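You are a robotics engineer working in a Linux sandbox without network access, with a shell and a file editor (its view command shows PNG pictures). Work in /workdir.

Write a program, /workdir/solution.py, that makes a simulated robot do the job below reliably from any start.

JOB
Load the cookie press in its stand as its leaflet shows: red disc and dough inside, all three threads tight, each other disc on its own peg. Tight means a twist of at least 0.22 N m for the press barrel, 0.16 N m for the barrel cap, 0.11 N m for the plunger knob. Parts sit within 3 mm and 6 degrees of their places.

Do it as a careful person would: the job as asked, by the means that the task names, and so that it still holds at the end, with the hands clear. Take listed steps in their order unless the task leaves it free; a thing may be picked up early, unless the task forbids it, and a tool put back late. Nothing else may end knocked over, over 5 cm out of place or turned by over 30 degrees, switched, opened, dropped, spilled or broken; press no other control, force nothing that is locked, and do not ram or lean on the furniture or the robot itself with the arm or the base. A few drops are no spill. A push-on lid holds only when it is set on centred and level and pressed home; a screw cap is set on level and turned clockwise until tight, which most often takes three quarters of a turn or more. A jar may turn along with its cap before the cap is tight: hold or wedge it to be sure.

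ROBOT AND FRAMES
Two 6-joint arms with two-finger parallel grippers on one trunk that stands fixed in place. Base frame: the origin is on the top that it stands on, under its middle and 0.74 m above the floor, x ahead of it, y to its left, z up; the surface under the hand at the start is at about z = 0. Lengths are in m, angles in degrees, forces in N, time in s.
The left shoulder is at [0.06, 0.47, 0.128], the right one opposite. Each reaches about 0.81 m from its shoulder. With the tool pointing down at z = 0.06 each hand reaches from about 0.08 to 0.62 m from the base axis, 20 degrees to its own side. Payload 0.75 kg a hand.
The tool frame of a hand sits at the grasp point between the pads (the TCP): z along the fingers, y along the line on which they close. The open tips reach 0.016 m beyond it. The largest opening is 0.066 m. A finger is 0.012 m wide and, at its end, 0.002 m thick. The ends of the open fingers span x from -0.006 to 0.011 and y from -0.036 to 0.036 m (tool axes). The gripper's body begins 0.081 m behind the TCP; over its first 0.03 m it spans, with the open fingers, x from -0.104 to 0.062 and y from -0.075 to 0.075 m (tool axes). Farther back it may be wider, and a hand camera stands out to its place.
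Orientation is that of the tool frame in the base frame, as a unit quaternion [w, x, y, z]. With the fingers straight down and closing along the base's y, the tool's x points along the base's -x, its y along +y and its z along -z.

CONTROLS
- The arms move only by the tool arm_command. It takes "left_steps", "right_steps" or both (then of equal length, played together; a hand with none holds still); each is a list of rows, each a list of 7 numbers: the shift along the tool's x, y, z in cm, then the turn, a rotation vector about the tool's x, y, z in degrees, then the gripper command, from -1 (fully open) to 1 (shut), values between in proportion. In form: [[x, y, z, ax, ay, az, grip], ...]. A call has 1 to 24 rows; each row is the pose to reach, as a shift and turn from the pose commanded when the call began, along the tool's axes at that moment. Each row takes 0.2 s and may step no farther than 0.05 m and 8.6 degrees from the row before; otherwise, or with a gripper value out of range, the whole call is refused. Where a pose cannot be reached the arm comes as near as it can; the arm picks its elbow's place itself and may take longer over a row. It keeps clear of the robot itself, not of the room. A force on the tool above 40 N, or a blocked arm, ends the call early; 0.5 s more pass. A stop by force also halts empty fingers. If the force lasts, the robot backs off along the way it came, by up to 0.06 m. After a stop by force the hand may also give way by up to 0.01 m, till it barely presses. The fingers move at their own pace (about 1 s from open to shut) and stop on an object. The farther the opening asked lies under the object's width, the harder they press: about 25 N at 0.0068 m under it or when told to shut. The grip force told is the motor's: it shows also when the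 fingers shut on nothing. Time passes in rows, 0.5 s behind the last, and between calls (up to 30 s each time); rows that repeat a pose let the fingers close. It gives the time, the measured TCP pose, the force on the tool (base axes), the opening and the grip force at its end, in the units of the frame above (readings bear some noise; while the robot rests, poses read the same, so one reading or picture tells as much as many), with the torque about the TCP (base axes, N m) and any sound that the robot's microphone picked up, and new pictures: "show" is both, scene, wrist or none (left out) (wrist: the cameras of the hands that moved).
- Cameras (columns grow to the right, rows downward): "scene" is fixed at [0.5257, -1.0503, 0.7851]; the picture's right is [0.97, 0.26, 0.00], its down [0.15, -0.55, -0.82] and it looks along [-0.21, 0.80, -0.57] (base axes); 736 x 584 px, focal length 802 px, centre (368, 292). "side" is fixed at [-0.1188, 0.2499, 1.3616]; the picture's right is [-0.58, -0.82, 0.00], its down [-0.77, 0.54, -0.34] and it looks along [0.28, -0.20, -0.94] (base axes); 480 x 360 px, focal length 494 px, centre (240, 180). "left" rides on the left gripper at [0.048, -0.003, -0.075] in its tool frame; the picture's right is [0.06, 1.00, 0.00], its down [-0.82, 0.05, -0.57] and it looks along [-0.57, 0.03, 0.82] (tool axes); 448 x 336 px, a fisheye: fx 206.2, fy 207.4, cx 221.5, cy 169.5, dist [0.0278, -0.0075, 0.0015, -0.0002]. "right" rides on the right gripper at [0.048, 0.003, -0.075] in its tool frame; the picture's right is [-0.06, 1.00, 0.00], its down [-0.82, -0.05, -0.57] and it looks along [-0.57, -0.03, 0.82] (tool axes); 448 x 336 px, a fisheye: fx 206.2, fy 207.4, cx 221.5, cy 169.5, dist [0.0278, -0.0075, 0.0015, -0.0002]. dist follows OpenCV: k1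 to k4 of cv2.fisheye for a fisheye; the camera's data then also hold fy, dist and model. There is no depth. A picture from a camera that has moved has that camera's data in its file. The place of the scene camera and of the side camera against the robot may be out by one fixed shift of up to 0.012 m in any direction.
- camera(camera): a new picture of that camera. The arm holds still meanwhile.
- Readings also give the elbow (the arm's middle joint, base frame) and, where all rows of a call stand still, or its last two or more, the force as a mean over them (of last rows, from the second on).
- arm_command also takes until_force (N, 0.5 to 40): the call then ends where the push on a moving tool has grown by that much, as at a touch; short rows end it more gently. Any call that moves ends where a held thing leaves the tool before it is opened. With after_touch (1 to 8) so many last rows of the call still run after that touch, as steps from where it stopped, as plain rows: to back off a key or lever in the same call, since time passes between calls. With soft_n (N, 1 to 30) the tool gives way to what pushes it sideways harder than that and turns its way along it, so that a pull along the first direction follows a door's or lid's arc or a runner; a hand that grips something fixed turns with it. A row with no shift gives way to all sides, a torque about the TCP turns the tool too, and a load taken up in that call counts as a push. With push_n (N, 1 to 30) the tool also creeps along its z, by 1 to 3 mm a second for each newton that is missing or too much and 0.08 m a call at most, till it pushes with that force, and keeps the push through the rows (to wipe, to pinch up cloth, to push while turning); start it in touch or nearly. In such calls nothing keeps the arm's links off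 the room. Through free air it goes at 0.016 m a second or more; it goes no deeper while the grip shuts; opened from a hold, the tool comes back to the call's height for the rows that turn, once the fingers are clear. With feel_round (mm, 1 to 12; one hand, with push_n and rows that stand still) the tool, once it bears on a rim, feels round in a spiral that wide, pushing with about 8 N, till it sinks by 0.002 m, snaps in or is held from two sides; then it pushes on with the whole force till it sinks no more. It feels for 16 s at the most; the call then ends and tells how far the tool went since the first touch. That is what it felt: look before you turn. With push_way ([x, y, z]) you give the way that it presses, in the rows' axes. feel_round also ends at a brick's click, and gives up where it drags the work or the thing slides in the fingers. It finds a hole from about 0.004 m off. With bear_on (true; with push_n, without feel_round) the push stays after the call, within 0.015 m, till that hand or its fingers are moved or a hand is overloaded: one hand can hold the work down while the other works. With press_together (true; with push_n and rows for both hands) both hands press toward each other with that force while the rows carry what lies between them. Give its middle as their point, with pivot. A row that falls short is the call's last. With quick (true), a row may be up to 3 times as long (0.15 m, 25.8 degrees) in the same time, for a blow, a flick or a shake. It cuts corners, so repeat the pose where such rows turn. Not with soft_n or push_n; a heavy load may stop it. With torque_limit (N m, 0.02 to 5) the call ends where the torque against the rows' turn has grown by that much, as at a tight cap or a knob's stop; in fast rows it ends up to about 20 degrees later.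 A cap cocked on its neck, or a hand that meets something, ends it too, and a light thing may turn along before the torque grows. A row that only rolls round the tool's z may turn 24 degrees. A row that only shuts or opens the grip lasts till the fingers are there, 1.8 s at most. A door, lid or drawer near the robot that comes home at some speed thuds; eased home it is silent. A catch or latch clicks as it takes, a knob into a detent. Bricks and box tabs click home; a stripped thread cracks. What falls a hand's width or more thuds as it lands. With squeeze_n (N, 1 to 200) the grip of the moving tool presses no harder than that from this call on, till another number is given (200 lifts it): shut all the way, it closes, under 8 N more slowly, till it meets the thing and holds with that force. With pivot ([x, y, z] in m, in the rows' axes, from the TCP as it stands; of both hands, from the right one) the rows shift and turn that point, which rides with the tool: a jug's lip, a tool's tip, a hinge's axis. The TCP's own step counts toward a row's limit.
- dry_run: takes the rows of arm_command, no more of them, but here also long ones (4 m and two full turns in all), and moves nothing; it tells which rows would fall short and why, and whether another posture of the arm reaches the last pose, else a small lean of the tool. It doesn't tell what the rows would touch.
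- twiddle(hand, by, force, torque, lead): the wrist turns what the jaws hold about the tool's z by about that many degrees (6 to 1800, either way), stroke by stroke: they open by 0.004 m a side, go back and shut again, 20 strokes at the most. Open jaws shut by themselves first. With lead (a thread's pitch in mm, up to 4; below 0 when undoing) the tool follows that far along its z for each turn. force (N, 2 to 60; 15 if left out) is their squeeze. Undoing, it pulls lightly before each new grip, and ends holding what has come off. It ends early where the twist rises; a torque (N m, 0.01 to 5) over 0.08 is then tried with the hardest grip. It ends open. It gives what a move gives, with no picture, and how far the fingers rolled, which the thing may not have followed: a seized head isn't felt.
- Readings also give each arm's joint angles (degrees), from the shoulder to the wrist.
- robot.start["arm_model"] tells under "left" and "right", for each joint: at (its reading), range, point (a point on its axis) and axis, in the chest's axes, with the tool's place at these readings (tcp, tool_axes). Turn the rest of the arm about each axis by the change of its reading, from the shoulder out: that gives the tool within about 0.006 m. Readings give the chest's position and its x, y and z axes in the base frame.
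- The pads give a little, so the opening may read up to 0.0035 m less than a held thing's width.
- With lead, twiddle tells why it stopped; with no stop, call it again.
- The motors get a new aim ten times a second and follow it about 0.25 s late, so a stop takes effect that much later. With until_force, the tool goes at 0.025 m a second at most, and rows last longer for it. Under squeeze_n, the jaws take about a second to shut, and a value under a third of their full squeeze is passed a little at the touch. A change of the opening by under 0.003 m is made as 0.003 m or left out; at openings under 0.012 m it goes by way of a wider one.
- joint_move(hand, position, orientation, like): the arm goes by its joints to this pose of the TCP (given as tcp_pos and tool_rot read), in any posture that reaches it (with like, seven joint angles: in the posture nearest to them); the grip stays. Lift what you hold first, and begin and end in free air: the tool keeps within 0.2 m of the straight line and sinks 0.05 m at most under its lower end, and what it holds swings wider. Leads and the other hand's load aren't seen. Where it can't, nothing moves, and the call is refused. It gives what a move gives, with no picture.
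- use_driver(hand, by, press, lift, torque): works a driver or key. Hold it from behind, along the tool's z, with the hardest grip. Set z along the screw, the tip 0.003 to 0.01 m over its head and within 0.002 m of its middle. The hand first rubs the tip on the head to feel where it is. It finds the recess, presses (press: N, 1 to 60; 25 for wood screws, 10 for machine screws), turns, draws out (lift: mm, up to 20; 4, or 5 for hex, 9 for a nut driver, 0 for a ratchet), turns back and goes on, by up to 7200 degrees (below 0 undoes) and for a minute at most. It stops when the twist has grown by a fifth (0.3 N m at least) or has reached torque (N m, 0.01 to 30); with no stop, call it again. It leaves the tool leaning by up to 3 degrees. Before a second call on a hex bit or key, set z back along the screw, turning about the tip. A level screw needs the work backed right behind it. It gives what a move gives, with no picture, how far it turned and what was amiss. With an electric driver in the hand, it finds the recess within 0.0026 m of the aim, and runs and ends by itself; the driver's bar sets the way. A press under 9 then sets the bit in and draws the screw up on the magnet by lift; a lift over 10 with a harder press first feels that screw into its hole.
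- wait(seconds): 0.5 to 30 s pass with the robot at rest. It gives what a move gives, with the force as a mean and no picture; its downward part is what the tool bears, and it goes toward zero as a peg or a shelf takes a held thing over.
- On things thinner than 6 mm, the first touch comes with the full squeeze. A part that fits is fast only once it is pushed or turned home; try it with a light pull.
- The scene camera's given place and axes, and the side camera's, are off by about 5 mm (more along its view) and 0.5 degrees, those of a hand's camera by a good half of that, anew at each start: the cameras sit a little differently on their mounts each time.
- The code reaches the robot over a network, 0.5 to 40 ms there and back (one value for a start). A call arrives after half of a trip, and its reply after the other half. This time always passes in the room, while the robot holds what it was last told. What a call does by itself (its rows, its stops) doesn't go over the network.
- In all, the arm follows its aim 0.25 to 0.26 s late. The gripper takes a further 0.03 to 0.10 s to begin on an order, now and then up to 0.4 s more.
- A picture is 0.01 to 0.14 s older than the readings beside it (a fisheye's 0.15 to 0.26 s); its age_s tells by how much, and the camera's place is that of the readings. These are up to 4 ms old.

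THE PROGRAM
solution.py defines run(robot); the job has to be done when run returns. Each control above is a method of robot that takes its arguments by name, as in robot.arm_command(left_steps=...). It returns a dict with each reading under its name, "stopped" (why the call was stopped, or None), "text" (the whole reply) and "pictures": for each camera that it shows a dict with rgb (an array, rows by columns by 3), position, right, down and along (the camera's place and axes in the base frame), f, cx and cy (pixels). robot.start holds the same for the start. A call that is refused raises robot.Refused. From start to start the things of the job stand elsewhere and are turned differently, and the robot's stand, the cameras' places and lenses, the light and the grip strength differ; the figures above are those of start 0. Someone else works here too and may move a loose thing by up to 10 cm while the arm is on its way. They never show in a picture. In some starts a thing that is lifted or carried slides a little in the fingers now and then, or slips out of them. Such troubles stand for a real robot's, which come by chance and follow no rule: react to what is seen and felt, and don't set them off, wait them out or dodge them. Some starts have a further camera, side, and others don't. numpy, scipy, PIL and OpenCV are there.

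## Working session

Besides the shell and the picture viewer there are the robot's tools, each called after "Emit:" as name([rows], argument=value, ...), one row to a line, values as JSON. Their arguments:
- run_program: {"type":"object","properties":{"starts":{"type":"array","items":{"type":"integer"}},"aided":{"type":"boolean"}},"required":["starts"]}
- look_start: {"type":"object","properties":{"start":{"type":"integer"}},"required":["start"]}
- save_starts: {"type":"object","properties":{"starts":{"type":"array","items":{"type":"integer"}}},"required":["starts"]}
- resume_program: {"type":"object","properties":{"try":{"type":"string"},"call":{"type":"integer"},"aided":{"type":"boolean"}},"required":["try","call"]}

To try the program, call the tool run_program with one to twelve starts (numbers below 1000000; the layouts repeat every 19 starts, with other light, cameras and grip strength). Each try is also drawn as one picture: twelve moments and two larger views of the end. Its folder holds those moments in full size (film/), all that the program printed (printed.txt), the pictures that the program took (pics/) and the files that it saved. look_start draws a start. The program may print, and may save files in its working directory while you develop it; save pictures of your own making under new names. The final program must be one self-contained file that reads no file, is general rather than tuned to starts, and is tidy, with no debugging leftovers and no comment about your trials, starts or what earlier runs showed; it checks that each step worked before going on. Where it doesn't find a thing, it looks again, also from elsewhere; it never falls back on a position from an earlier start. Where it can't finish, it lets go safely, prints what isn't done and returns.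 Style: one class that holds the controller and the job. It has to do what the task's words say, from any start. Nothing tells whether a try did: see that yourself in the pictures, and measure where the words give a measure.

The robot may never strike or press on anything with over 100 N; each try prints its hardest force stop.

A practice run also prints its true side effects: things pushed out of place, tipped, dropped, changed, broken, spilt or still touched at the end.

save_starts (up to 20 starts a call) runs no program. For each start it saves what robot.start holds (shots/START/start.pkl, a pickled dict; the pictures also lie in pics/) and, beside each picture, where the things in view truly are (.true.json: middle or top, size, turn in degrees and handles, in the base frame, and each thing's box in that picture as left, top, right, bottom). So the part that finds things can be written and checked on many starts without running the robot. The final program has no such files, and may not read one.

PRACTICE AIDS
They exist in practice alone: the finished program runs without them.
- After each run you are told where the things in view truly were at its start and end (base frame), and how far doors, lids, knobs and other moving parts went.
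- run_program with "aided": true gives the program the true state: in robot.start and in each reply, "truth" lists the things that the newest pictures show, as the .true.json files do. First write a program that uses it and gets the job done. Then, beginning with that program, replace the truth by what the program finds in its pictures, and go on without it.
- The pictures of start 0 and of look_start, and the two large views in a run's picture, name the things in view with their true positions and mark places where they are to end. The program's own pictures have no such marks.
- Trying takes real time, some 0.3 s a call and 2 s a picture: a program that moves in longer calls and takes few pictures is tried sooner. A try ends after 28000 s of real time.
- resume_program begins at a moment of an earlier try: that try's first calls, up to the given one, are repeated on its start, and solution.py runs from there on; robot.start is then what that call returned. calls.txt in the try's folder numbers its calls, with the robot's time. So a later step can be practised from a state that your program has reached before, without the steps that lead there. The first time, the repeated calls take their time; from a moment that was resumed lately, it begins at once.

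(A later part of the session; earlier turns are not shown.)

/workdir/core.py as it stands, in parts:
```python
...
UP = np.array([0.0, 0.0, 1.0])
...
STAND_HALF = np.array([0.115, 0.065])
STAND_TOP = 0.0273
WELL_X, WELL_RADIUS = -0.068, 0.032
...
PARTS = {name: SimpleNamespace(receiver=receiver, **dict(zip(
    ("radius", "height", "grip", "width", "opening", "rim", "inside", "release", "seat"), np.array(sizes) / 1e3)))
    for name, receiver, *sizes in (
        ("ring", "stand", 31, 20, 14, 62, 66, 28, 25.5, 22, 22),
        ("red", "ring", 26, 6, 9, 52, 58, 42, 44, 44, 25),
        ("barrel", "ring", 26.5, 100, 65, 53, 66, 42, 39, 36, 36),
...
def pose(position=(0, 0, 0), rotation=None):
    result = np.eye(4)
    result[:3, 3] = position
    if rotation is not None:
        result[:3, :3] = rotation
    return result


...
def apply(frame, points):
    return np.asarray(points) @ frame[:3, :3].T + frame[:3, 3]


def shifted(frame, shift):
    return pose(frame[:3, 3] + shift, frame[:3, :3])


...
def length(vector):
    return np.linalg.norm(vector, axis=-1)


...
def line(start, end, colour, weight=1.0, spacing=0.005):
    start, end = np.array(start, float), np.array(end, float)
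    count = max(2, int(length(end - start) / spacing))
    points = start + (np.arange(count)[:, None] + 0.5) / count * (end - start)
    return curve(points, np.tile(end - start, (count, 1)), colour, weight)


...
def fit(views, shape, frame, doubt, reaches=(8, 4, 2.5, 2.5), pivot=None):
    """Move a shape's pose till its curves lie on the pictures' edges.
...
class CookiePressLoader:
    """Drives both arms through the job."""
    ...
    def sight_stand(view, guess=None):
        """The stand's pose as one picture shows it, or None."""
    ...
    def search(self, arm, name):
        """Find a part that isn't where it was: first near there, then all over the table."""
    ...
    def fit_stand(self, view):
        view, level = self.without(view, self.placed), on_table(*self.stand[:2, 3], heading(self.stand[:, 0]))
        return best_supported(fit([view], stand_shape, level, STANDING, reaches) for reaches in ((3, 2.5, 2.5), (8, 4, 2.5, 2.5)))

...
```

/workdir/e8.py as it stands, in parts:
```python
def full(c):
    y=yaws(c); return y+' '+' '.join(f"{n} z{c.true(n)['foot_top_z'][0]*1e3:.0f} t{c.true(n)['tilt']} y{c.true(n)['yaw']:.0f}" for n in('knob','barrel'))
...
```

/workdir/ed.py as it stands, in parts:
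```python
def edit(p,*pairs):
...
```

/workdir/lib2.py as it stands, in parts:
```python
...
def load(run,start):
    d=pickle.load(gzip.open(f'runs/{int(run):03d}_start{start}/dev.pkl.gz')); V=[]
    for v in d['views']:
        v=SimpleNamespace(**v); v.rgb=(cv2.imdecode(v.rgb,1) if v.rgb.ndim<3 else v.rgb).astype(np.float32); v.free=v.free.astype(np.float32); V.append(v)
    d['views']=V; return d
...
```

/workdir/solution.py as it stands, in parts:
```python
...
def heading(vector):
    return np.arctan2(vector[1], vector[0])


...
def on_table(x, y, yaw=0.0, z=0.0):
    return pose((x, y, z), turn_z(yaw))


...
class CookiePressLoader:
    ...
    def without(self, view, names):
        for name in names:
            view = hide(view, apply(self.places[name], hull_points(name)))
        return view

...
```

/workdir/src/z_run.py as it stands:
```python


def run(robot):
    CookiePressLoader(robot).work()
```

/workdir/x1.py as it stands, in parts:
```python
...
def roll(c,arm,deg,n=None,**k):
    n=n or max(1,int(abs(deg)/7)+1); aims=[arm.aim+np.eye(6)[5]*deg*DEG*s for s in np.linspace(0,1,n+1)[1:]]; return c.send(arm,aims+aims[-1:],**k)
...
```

View /workdir/v/a.png

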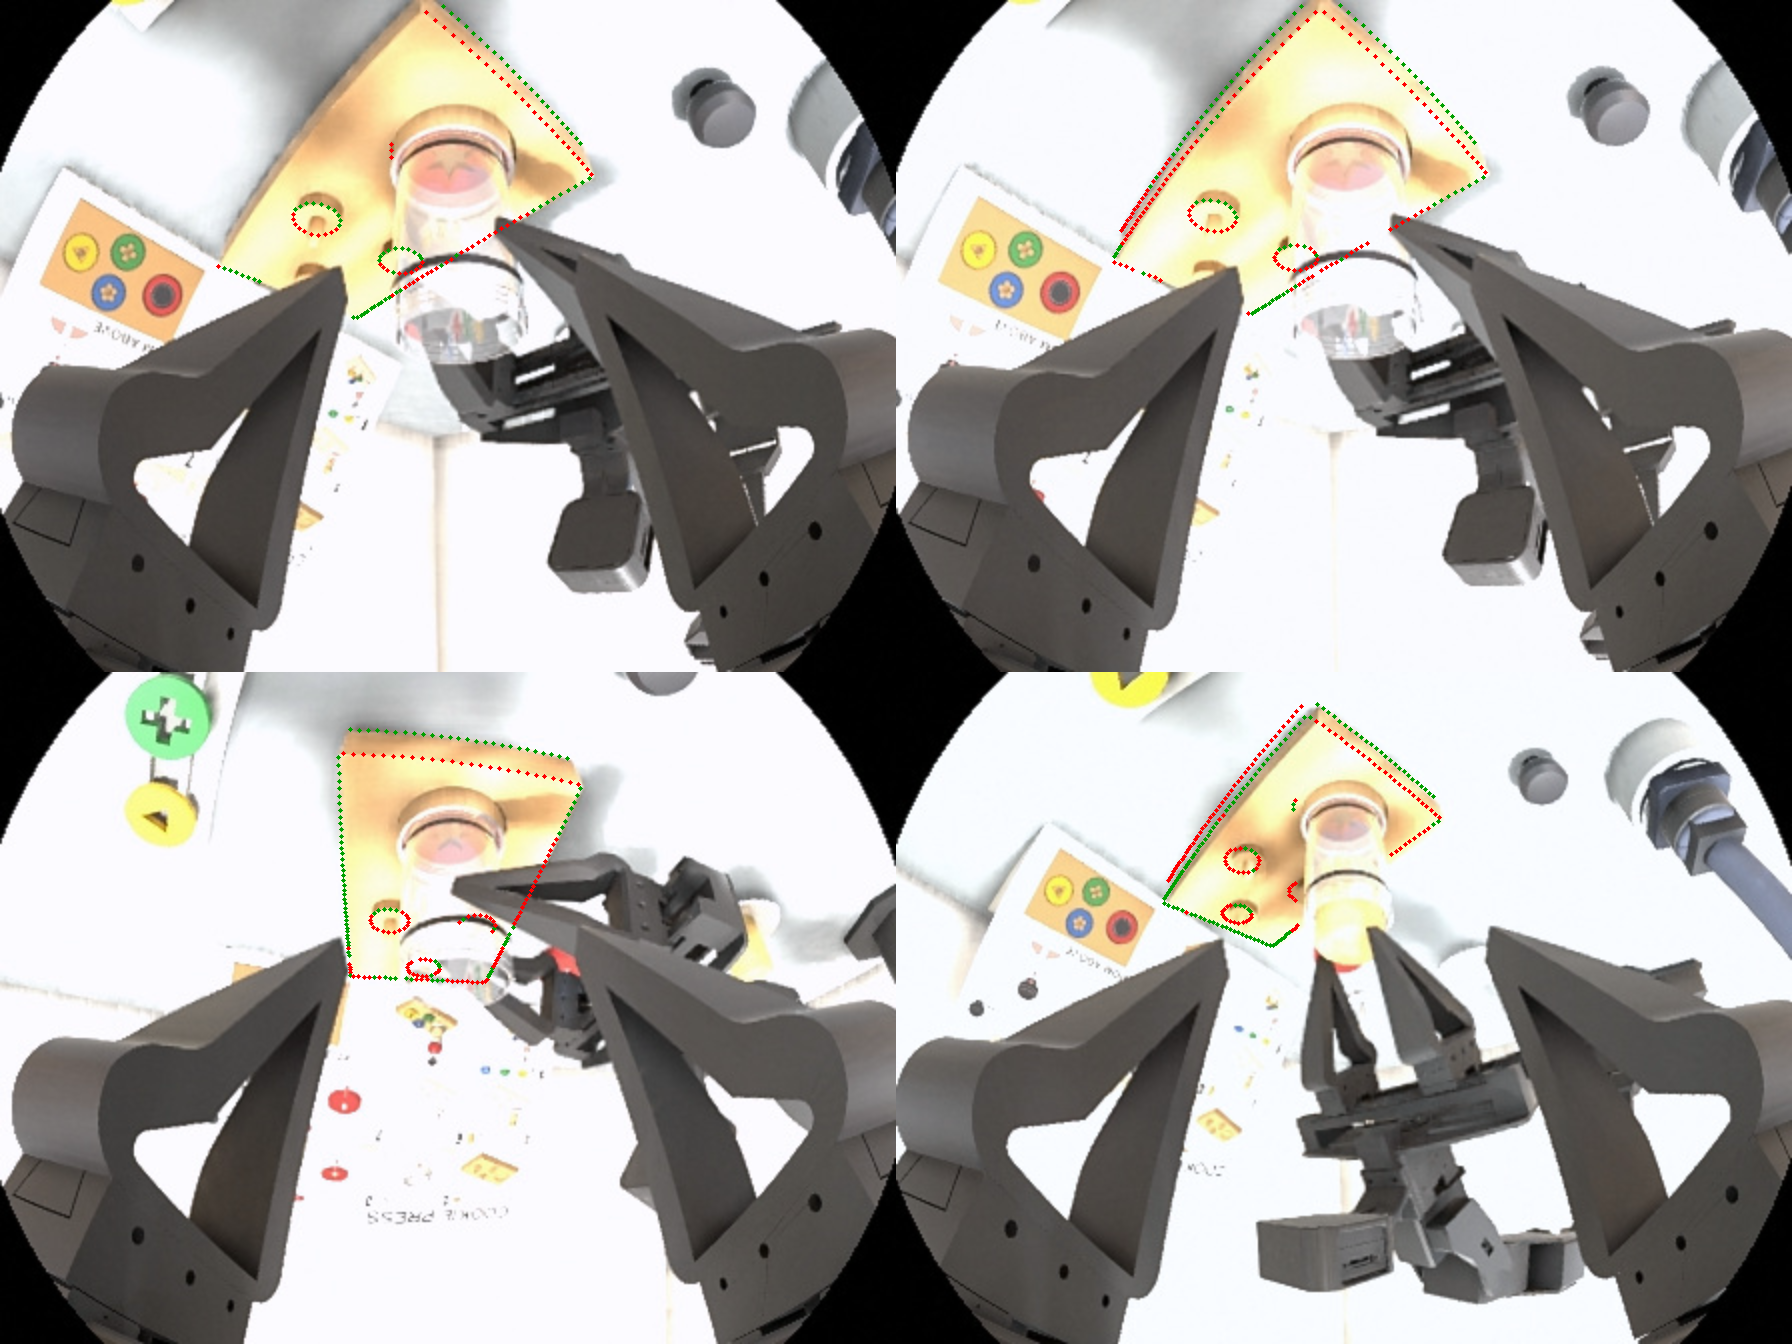

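```bash
cd /workdir && cat > t111.py <<'E'
from lib2 import *
import core,re
old=core.stand_shape
def new(eye):
    corners = np.c_[STAND_HALF * [(-1, -1), (1, -1), (1, 1), (-1, 1)], np.full(4, STAND_TOP)]
    curves = []
    for start, end in zip(corners, np.roll(corners, -1, 0)):
        facing = (eye - start) @ np.cross(end - start, UP) / length(end - start) / length(eye)
        if facing <= 0: curves.append(line(start, end, "wood"))
        if facing > 0.15: curves += [line(start, end, "light"), line(start * (1, 1, 0), end * (1, 1, 0), "wood", 0.2)]
    return curves+old(eye)[-4:]
for run,st in eval(sys.argv[1]):
    d=load(run,st); V={v.n:v for v in d['views']}; placed=[]; held=None; R=[]
    for l in open(f'runs/{run:03d}_start{st}/log.txt'):
        if m:=re.match(r'== checkpoint (\w+) ',l):
            if m[1] in PARTS and m[1] not in placed: placed.append(m[1])
        if m:=re.search(r'grasp (\w+) True',l): held=m[1]
        if 'seated?' in l or 'Trying' in l or 'checkpoint' in l or 'DROP' in l: held=None
        if m:=re.match(r' +\[(\d+)\] stand (True|False)',l):
            v=V[int(m[1])]; c=CookiePressLoader.__new__(CookiePressLoader); c.stand=v.stand; c.places=v.places; row=[]
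            for shape,h in ((old,0),(old,1),(new,1)):
                core.stand_shape=shape; c.placed=placed+([held] if h and held in('barrel','dough') else []); s=c.fit_stand(v); row.append((s.share,s.support,*apply(s.pose,(WELL_X,0,0))))
            R.append(row)
    R=np.array(R); C=[]
    for v in d['views'][:23]:
        core.stand_shape=old; s=CookiePressLoader.sight_stand(v) or CookiePressLoader.sight_stand(v,v.stand)
        if s:
            g=shifted(s.pose,(.004,-.004,0)); C.append([(f.share,*f.pose[:3,3]) for f in (fit([v],sh,g,[.02]*3+[.08]*3,(10,6,4,2.5,2.5)) for sh in (old,new))])
    C=np.array(C)
    print(run,st,len(R),'min',R[:,:,0].min(0),'mean',R[:,:,0].mean(0),'<.7',(R[:,:,0]<.7).sum(0),'sup',R[:,:,1].min(0).round(),'shift mean/max',(length(R[:,2,2:]-R[:,0,2:]).mean()*1e3).round(2),(length(R[:,2,2:]-R[:,0,2:]).max()*1e3).round(1),'| cal',C[:,:,0].mean(0),C[:,:,0].min(0),(np.median(length(C[:,0,1:]-C[:,1,1:]))*1e3).round(2),flush=True)
E
export OMP_NUM_THREADS=1 OPENBLAS_NUM_THREADS=1; python3 t111.py "[(96,s) for s in (161,153,154,155,156,157,163)]" > o1.txt 2>&1 & 
cd /workdir; python3 t111.py "[(96,180),(96,199),(105,158),(105,167),(105,1019)]" > o2.txt 2>&1; wait; cat o1.txt o2.txt
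```

```text
96 161 31 min [0.3  0.3  0.33] mean [0.81 0.82 0.83] <.7 [6 5 4] sup [31. 31. 31.] shift mean/max 0.42 3.5 | cal [0.91 0.91] [0.84 0.85] 0.0
96 153 31 min [0.74 0.79 0.79] mean [0.91 0.92 0.92] <.7 [0 0 0] sup [31. 31. 31.] shift mean/max 0.07 0.5 | cal [0.92 0.93] [0.63 0.85] 0.0
96 154 35 min [0.48 0.48 0.48] mean [0.84 0.85 0.86] <.7 [5 4 4] sup [35. 35. 35.] shift mean/max 0.12 0.5 | cal [0.91 0.91] [0.82 0.82] 0.0
96 155 33 min [0.33 0.33 0.33] mean [0.85 0.88 0.88] <.7 [5 2 2] sup [27. 27. 27.] shift mean/max 0.16 0.7 | cal [0.92 0.93] [0.74 0.88] 0.0
96 156 33 min [0.29 0.29 0.29] mean [0.84 0.85 0.86] <.7 [3 2 2] sup [25. 25. 25.] shift mean/max 0.13 0.7 | cal [0.91 0.91] [0.85 0.85] 0.0
96 157 31 min [0.37 0.48 0.54] mean [0.84 0.85 0.85] <.7 [4 3 3] sup [27. 27. 27.] shift mean/max 0.23 1.9 | cal [0.91 0.91] [0.83 0.84] 0.0
96 163 33 min [0.43 0.43 0.43] mean [0.86 0.88 0.88] <.7 [3 2 2] sup [33. 33. 33.] shift mean/max 0.1 0.4 | cal [0.91 0.91] [0.83 0.83] 0.0
96 180 33 min [0.42 0.42 0.45] mean [0.85 0.88 0.89] <.7 [5 2 2] sup [36. 36. 36.] shift mean/max 0.18 0.8 | cal [0.91 0.92] [0.68 0.85] 0.0
96 199 33 min [0.4  0.4  0.45] mean [0.82 0.85 0.86] <.7 [5 3 3] sup [34. 34. 33.] shift mean/max 0.17 0.8 | cal [0.92 0.93] [0.67 0.85] 0.0
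105 158 65 min [0.18 0.18 0.19] mean [0.64 0.66 0.77] <.7 [40 36 15] sup [16. 16. 16.] shift mean/max 1.6 10.6 | cal [0.9  0.91] [0.77 0.84] 0.0
105 167 33 min [0.53 0.53 0.53] mean [0.88 0.91 0.91] <.7 [4 1 1] sup [20. 20. 20.] shift mean/max 0.09 0.3 | cal [0.92 0.92] [0.83 0.84] 0.0
105 1019 31 min [0.74 0.75 0.8 ] mean [0.87 0.88 0.89] <.7 [0 0 0] sup [28. 28. 28.] shift mean/max 0.17 0.9 | cal [0.91 0.91] [0.83 0.83] 0.0
```

```bash
cd /workdir && ls src && grep -n "def stand_shape" -A45 src/b_vision.py && grep -n "def fit_stand" -A50 src/d_see2.py && grep -n "def stand_has_moved" -A30 src/*.py
```

```text
a_head.py
b_vision.py
b_vision2.py
c_motion.py
d_see.py
d_see2.py
e_hands.py
e_hands2.py
f_screw.py
g_job.py
z_run.py
124:def stand_shape(eye):
125-    corners = np.c_[STAND_HALF * [(-1, -1), (1, -1), (1, 1), (-1, 1)], np.full(4, STAND_TOP)]
126-    curves = []
127-    for start, end in zip(corners, np.roll(corners, -1, 0)):
128-        facing = (eye - start) @ np.cross(end - start, UP) / length(end - start) / length(eye)
129-        if not 0 < facing < 0.15:
130-            curves.append(line(start, end, "wood"))
131-        if facing > 0.15:
132-            curves.append(line(start * (1, 1, 0), end * (1, 1, 0), "wood", 0.2))
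133-    curves.append(circle(WELL_RADIUS, STAND_TOP, "light", inside=False, centre=(WELL_X, 0), count=48))
134-    return curves + [circle(BOSS_RADIUS, BOSS_TOP, "light", weight=0.5, centre=peg, count=20) for peg in PEGS.values()]
135-
136-
137-def part_shape(name):
138-    """The edges by which a part is known."""
139-    def near(points, outward, eye):
140-        return ((eye - points) * outward).sum(1) > 0.3 * length(eye - points)
141-
142-    def ring(eye):
143-        def past_rim(points, _):
144-            return length((points + (eye - points) * 0.0175 / (eye[2] - 0.0025))[:, :2]) < 0.026
145-
146-        return [circle(0.0305, 0.019, "steel"), circle(0.0275, 0.019, "steel", inside=False),
147-                circle(0.0207, 0.0025, "any", inside=False, shown=past_rim)]
148-
149-    def barrel(eye):
150-        bands = product((0.018, 0.082), (-1, 1))
151-        if length(eye[:2]) < 0.3 * length(eye):
152-            return [circle(0.026 + 0.0012 * way, z, "dark", way > 0, count=30) for z, way in bands]
153-        return [circle(0.0265, z + 0.0017 * way, "dark", way < 0, shown=lambda p, o: near(p, o, eye)) for z, way in bands]
154-
155-    def plunger(eye):
156-        shoulder = circle(0.0036, 0.0775, "any", shown=lambda p, o: near(p, o, eye), count=24)
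157-        return outline(eye, PROFILES["plunger"], "any") + [shoulder]
158-
159-    def cap(eye):
160-        return outline(eye, PROFILES["cap"], "red") + [circle(0.0065, 0.017, "red", inside=False, count=16)]
161-
162-    def plain(eye):
163-        return outline(eye, PROFILES[name], {"dough": "wood", "knob": "dark"}.get(name, name))
164-
165-    return {"ring": ring, "barrel": barrel, "plunger": plunger, "cap": cap}.get(name, plain)
166-
167-
168-def loose_shape(name, frame):
169-    """The edges by which a part is known as it lies. Tipped over, ring and cap are cups with a hole in their floor."""
126:    def fit_stand(self, view):
127-        view, level = self.without(view, self.placed), on_table(*self.stand[:2, 3], heading(self.stand[:, 0]))
128-        return best_supported(fit([view], stand_shape, level, STANDING, reaches) for reaches in ((3, 2.5, 2.5), (8, 4, 2.5, 2.5)))
129-
130-    def stand_has_moved(self, arm):
131-        """Whether the last picture, taken past a held part, shows that the stand isn't at its place."""
132-        seen = self.fit_stand(self.without(arm.view, [arm.held]))
133-        return seen.visible > 20 and (seen.share < 0.4 or length((seen.pose - self.stand)[:2, 3]) > 0.008)
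134-
135-    def track_stand(self, view):
136-        """Update the place of the stand and of all that is on it; False if it isn't near its place."""
137-        seen = self.fit_stand(view)
138-        if seen.share < 0.65 or seen.support < 15:
139-            return False
140-        self.move_stand(seen.pose)
141-        return True
142-
143-    def move_stand(self, frame):
144-        stand = on_table(*frame[:2, 3], heading(frame[:, 0]), frame[2, 3])
145-        for name in self.placed:
146-            self.places[name] = stand @ inverse(self.stand) @ self.places[name]
147-        self.stand = stand
148-
149-    def search_stand(self, arm):
150-        """Look from farther off for a stand that has been moved, with all that is on it."""
151-        before = self.stand
152-        for shift in 0.08 * np.array([(0, 0, 0), (1, 0, 0), (-1, 0, 0), (0, 1, 0), (0, -1, 0)]):
153-            with suppress(Trouble):
154-                view = self.overlook(arm, before[:3, 3] + shift, (0.33, 0.3, 0.27), (0, 10, 20, 30, 40))
155-                guess, best, found = stand_guess(view), 0.65, before
156-                for each in (guess, guess @ on_table(0, 0, np.pi)):
157-                    self.move_stand(each)
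158-                    seen = self.fit_stand(view)
159-                    merit = seen.share + 0.05 * each[:3, 0] @ before[:3, 0]
160-                    if seen.support > 35 and merit > best:
161-                        best, found = merit, seen.pose
162-                self.move_stand(found)
163-                if found is not before:
164-                    return
165-        raise Trouble("the stand is not to be seen")
166-
167-    def view_stand(self, arm, point, pitches, yaw=None):
168-        """A close picture of a point of the stand's frame, wherever the stand may have got to."""
169-        for distance, aside in ((0.17, 0), (0.2, 0), (0.2, 35), (0.23, -35)):
170-            target = apply(self.stand, point)
171-            towards = (self.bearing(arm, target) if yaw is None else yaw) + aside * DEG
172-            view = self.overlook(arm, target, distance + np.array([0, 0.03, 0.07, 0.11]), pitches, towards)
173-            if self.track_stand(view):
174-                return view
175-            self.search_stand(arm)
176-        raise Trouble("the stand does not keep its place")
src/d_see2.py:130:    def stand_has_moved(self, arm):
src/d_see2.py-131-        """Whether the last picture, taken past a held part, shows that the stand isn't at its place."""
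src/d_see2.py-132-        seen = self.fit_stand(self.without(arm.view, [arm.held]))
src/d_see2.py-133-        return seen.visible > 20 and (seen.share < 0.4 or length((seen.pose - self.stand)[:2, 3]) > 0.008)
src/d_see2.py-134-
src/d_see2.py-135-    def track_stand(self, view):
src/d_see2.py-136-        """Update the place of the stand and of all that is on it; False if it isn't near its place."""
src/d_see2.py-137-        seen = self.fit_stand(view)
src/d_see2.py-138-        if seen.share < 0.65 or seen.support < 15:
src/d_see2.py-139-            return False
src/d_see2.py-140-        self.move_stand(seen.pose)
src/d_see2.py-141-        return True
src/d_see2.py-142-
src/d_see2.py-143-    def move_stand(self, frame):
src/d_see2.py-144-        stand = on_table(*frame[:2, 3], heading(frame[:, 0]), frame[2, 3])
src/d_see2.py-145-        for name in self.placed:
src/d_see2.py-146-            self.places[name] = stand @ inverse(self.stand) @ self.places[name]
src/d_see2.py-147-        self.stand = stand
src/d_see2.py-148-
src/d_see2.py-149-    def search_stand(self, arm):
src/d_see2.py-150-        """Look from farther off for a stand that has been moved, with all that is on it."""
src/d_see2.py-151-        before = self.stand
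src/d_see2.py-152-        for shift in 0.08 * np.array([(0, 0, 0), (1, 0, 0), (-1, 0, 0), (0, 1, 0), (0, -1, 0)]):
src/d_see2.py-153-            with suppress(Trouble):
src/d_see2.py-154-                view = self.overlook(arm, before[:3, 3] + shift, (0.33, 0.3, 0.27), (0, 10, 20, 30, 40))
src/d_see2.py-155-                guess, best, found = stand_guess(view), 0.65, before
src/d_see2.py-156-                for each in (guess, guess @ on_table(0, 0, np.pi)):
src/d_see2.py-157-                    self.move_stand(each)
src/d_see2.py-158-                    seen = self.fit_stand(view)
src/d_see2.py-159-                    merit = seen.share + 0.05 * each[:3, 0] @ before[:3, 0]
src/d_see2.py-160-                    if seen.support > 35 and merit > best:
```

```bash
cd /workdir && cat t111.py && cat ed.py && cat build.py && wc -l solution.py
```

```text
from lib2 import *
import core,re
old=core.stand_shape
def new(eye):
    corners = np.c_[STAND_HALF * [(-1, -1), (1, -1), (1, 1), (-1, 1)], np.full(4, STAND_TOP)]
    curves = []
    for start, end in zip(corners, np.roll(corners, -1, 0)):
        facing = (eye - start) @ np.cross(end - start, UP) / length(end - start) / length(eye)
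        if facing <= 0: curves.append(line(start, end, "wood"))
        if facing > 0.15: curves += [line(start, end, "light"), line(start * (1, 1, 0), end * (1, 1, 0), "wood", 0.2)]
    return curves+old(eye)[-4:]
for run,st in eval(sys.argv[1]):
    d=load(run,st); V={v.n:v for v in d['views']}; placed=[]; held=None; R=[]
    for l in open(f'runs/{run:03d}_start{st}/log.txt'):
        if m:=re.match(r'== checkpoint (\w+) ',l):
            if m[1] in PARTS and m[1] not in placed: placed.append(m[1])
        if m:=re.search(r'grasp (\w+) True',l): held=m[1]
        if 'seated?' in l or 'Trying' in l or 'checkpoint' in l or 'DROP' in l: held=None
        if m:=re.match(r' +\[(\d+)\] stand (True|False)',l):
            v=V[int(m[1])]; c=CookiePressLoader.__new__(CookiePressLoader); c.stand=v.stand; c.places=v.places; row=[]
            for shape,h in ((old,0),(old,1),(new,1)):
                core.stand_shape=shape; c.placed=placed+([held] if h and held in('barrel','dough') else []); s=c.fit_stand(v); row.append((s.share,s.support,*apply(s.pose,(WELL_X,0,0))))
            R.append(row)
    R=np.array(R); C=[]
    for v in d['views'][:23]:
        core.stand_shape=old; s=CookiePressLoader.sight_stand(v) or CookiePressLoader.sight_stand(v,v.stand)
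        if s:
            g=shifted(s.pose,(.004,-.004,0)); C.append([(f.share,*f.pose[:3,3]) for f in (fit([v],sh,g,[.02]*3+[.08]*3,(10,6,4,2.5,2.5)) for sh in (old,new))])
    C=np.array(C)
    print(run,st,len(R),'min',R[:,:,0].min(0),'mean',R[:,:,0].mean(0),'<.7',(R[:,:,0]<.7).sum(0),'sup',R[:,:,1].min(0).round(),'shift mean/max',(length(R[:,2,2:]-R[:,0,2:]).mean()*1e3).round(2),(length(R[:,2,2:]-R[:,0,2:]).max()*1e3).round(1),'| cal',C[:,:,0].mean(0),C[:,:,0].min(0),(np.median(length(C[:,0,1:]-C[:,1,1:]))*1e3).round(2),flush=True)
def edit(p,*pairs):
    p='/workdir/'+p; s=open(p).read()
    for a,b in pairs:
        if isinstance(a,tuple):
            i=s.index(a[0]); j=s.index(a[1],i) if a[1] else len(s); s=s[:i]+b+s[j:]
        else:
            assert a in s,(p,a); s=s.replace(a,b)
    open(p,'w').write(s)
import sys,glob
parts=sorted(glob.glob('src/[a-y]_*.py'))
s=''.join(open(p).read() for p in parts)
open('core.py','w').write(s)
if len(sys.argv)>1: s+='\n'+open('devbase.py').read()+''.join('\n'+open(f).read() for f in sys.argv[1:])
else: s+=open('src/z_run.py').read()
open('solution.py','w').write(s)
2137 solution.py
```

```bash
cd /workdir && cp -r src src_bak_105 && python3 - <<'E'
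from ed import edit
edit('src/b_vision.py',('''        if not 0 < facing < 0.15:
            curves.append(line(start, end, "wood"))
        if facing > 0.15:
            curves.append(line(start * (1, 1, 0), end * (1, 1, 0), "wood", 0.2))
''','''        if facing <= 0:
            curves.append(line(start, end, "wood"))
        if facing > 0.15:
            curves += [line(start, end, "light"), line(start * (1, 1, 0), end * (1, 1, 0), "wood", 0.2)]
'''))
E
grep -n "def without" -A22 src/*.py; grep -n "stand_has_moved\|fit_stand\|track_stand" src/*.py; grep -n "\.held\b" src/*.py | head -60
```

```text
src/d_see.py:41:    def without(self, view, names):
src/d_see.py-42-        for name in names:
src/d_see.py-43-            view = hide(view, apply(self.places[name], hull_points(name)))
src/d_see.py-44-        return view
src/d_see.py-45-
src/d_see.py-46-    @staticmethod
src/d_see.py-47-    def bearing(arm, point):
src/d_see.py-48-        return heading(point[:2] - arm.shoulder[:2])
src/d_see.py-49-
src/d_see.py-50-    @staticmethod
src/d_see.py-51-    def sight_stand(view, guess=None):
src/d_see.py-52-        """The stand's pose as one picture shows it, or None."""
src/d_see.py-53-        if guess is None:
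src/d_see.py-54-            guess = stand_guess(view)
src/d_see.py-55-            guesses, reaches = [guess, guess @ on_table(0, 0, np.pi)], (14, 10, 6, 4, 2.5, 2.5)
src/d_see.py-56-        else:
src/d_see.py-57-            guesses, reaches = [guess], (10, 6, 4, 2.5, 2.5)
src/d_see.py-58-        fits = [fit([view], stand_shape, each, [0.02] * 3 + [0.08] * 3, reaches) for each in guesses]
src/d_see.py-59-        best = best_supported(fits)
src/d_see.py-60-        return best if best.support > 85 and best.share > 0.72 else None
src/d_see.py-61-
src/d_see.py-62-    def adjust(self, sightings):
src/d_see.py-63-        """Fit joint offsets, camera mounts and the stand's place to its sightings; returns how far each is off."""
src/d_see2.py:126:    def fit_stand(self, view):
src/d_see2.py:130:    def stand_has_moved(self, arm):
src/d_see2.py:132:        seen = self.fit_stand(self.without(arm.view, [arm.held]))
src/d_see2.py:135:    def track_stand(self, view):
src/d_see2.py:137:        seen = self.fit_stand(view)
src/d_see2.py:158:                    seen = self.fit_stand(view)
src/d_see2.py:173:            if self.track_stand(view):
src/e_hands2.py:267:        if wary and self.stand_has_moved(arm):
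src/c_motion.py:111:            if arm.held and arm.gap < 0.6 * PARTS[arm.held].width:
src/c_motion.py:112:                name, arm.held = arm.held, None
src/c_motion.py:115:            if arm.held:
src/c_motion.py:116:                self.places[arm.held] = self.tool(arm) @ arm.grasp
src/c_motion.py:260:        if arm.held:
src/c_motion.py:261:            part = PARTS[arm.held]
src/c_motion.py:306:            if name not in ignore and name != arm.held:
src/c_motion.py:336:        tops = [top(name, frame) + 0.015 for name, frame in self.places.items() if name != arm.held and not self.on_stand(frame)]
src/d_see.py:32:        sights = [(-0.1, 0.56, 0.82), (-0.1, -0.56, 0.82)] if arm.held else [(-0.27, 0, 0.96)]
src/d_see.py:37:                arm.view = self.without(self.look(arm), [arm.held] if arm.held else [])
src/d_see2.py:104:        name, view = arm.held, self.look(arm)
src/d_see2.py:119:        view, frame = self.without(arm.view, [arm.held]), self.places["plunger"]
src/d_see2.py:132:        seen = self.fit_stand(self.without(arm.view, [arm.held]))
src/e_hands2.py:131:                arm.held, arm.grasp, arm.taken = name, inverse(self.tool(arm)) @ self.places[name], tool
src/e_hands2.py:136:        return arm.held is not None
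src/e_hands2.py:143:        name, arm.held = arm.held, None
src/e_hands2.py:191:        name, arm.held = arm.held, None
src/e_hands2.py:194:        arm.held, place = name, tool @ arm.grasp
src/e_hands2.py:217:        name, foot = arm.held, apply(tool, arm.grasp[:3, 3])
src/e_hands2.py:264:        name = arm.held
src/e_hands2.py:318:        name, yaw, stand = arm.held, None, None
src/e_hands2.py:361:            if not arm.held:
src/e_hands2.py:370:        name = arm.held
src/g_job.py:47:            if arm.held:
```

```bash
cd /workdir && python3 - <<'E'
from ed import edit
edit('src/d_see2.py',('''        view, level = self.without(view, self.placed), on_table(*self.stand[:2, 3], heading(self.stand[:, 0]))
''','''        view = self.without(view, self.placed + [arm.held for arm in self.arms if arm.held])
        level = on_table(*self.stand[:2, 3], heading(self.stand[:, 0]))
'''),('self.fit_stand(self.without(arm.view, [arm.held]))','self.fit_stand(arm.view)'))
E
grep -n "self.arms =" src/*.py; python3 build.py && awk 'length>130' solution.py | wc -l && python3 -m pyflakes solution.py; python3 -c "import solution"; cat src/g_job.py
```

```text
src/c_motion.py:8:        self.arms = [self.describe_arm(name, robot.start) for name in ("left", "right")]
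0

    # ------------------------------------------------------------ the job

    def nearest_arm(self, frame):
        return min(self.arms, key=lambda arm: length((self.tool(arm) - frame)[:3, 3]))

    def seen_aside(self, name):
        """Whether a part that isn't in its seat was seen close to it."""
        return not np.allclose(self.places[name][:2], self.home(name, 0)[:2])

    def find_again(self, name):
        """Look for a lost part, first in its seat if it was last over the stand. Returns whether it sits there."""
        arm, last = self.nearest_arm(self.places.get(name, self.stand)), self.places.get(name)
        if last is not None and self.on_stand(last):
            if (seated := self.is_seated(arm, name)) or (self.seen_aside(name) and self.inspect(name, self.places[name])):
                return seated
            self.places[name] = last
        self.search(arm, name)
        return False

    def put(self, name):
        """Take a part, bring it to its place and see that it sits there."""
        if not ((name in self.lost or name not in self.places) and self.find_again(name)):
            arm = self.take(name)
            self.insert(arm)
            if name == "red" and not self.is_seated(arm, "ring"):
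                self.lose(name)
                self.reject("ring")
            if not self.is_seated(arm, name):
                self.reject(name)
        self.lost.discard(name)
        self.placed.append(name)
        if PARTS[name].receiver == "barrel":
            self.review()

    def reject(self, name):
        """A part has to be put in again, and looked for first unless it was seen beside its seat."""
        if name in self.placed:
            self.placed.remove(name)
        if not self.seen_aside(name):
            self.lose(name)
        raise Trouble(f"the {name} part does not sit in its place")

    def withdraw(self):
        """Free both hands and draw them back, the higher one first."""
        for arm in self.arms:
            if arm.held:
                self.set_down(arm)
            self.set_fingers(arm, OPENING)
        for arm in sorted(self.arms, key=lambda each: -self.tool(each)[2, 3]):
            with suppress(Trouble):
                self.park(arm)

    def review(self):
        """Look whether the open press has been tipped out of its well; then it is put in again, by its barrel."""
        if "barrel" in self.tight and "barrel" in self.placed and "cap" not in self.placed:
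            if not self.is_seated(self.nearest_arm(self.stand), "barrel"):
                self.reject("barrel")

    def attempt(self, step):
        """Do a step; after trouble of any kind, withdraw and begin it again."""
        for number in range(1, ATTEMPTS + 1):
            try:
                if number > 1:
                    self.withdraw()
                    self.review()
                return step()
            except Exception as trouble:
                if number == ATTEMPTS:
                    raise
                print(f"Trying again: {trouble}.")

    def steps_left(self):
        """What the leaflet still asks for, in its order."""
        return [(verb, name) for name in PARTS for verb, done in (("put", self.placed), ("screw", self.tight))
                if name not in done and (verb == "put" or name in THREADS)]

    def advance(self):
        verb, name = self.steps_left()[0]
        (self.put if verb == "put" else self.screw)(name)

    def load_press(self):
        self.attempt(self.calibrate)
        self.attempt(self.take_stock)
        for _ in range(2 * len(PARTS)):
            if self.steps_left():
                self.attempt(self.advance)

    def work(self):
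        """Do the job; whatever comes of it, end with empty hands that are out of the way."""
        try:
            self.load_press()
        except Exception as trouble:
            print(f"Giving up: {trouble}.")
        with suppress(Trouble, self.robot.Refused):
            self.withdraw()
        undone = [f"{verb} the {name} part" for verb, name in self.steps_left()]
        print(f"Not done: {', '.join(undone)}." if undone else "The cookie press is loaded.")
python3.13: No module named pyflakes
```

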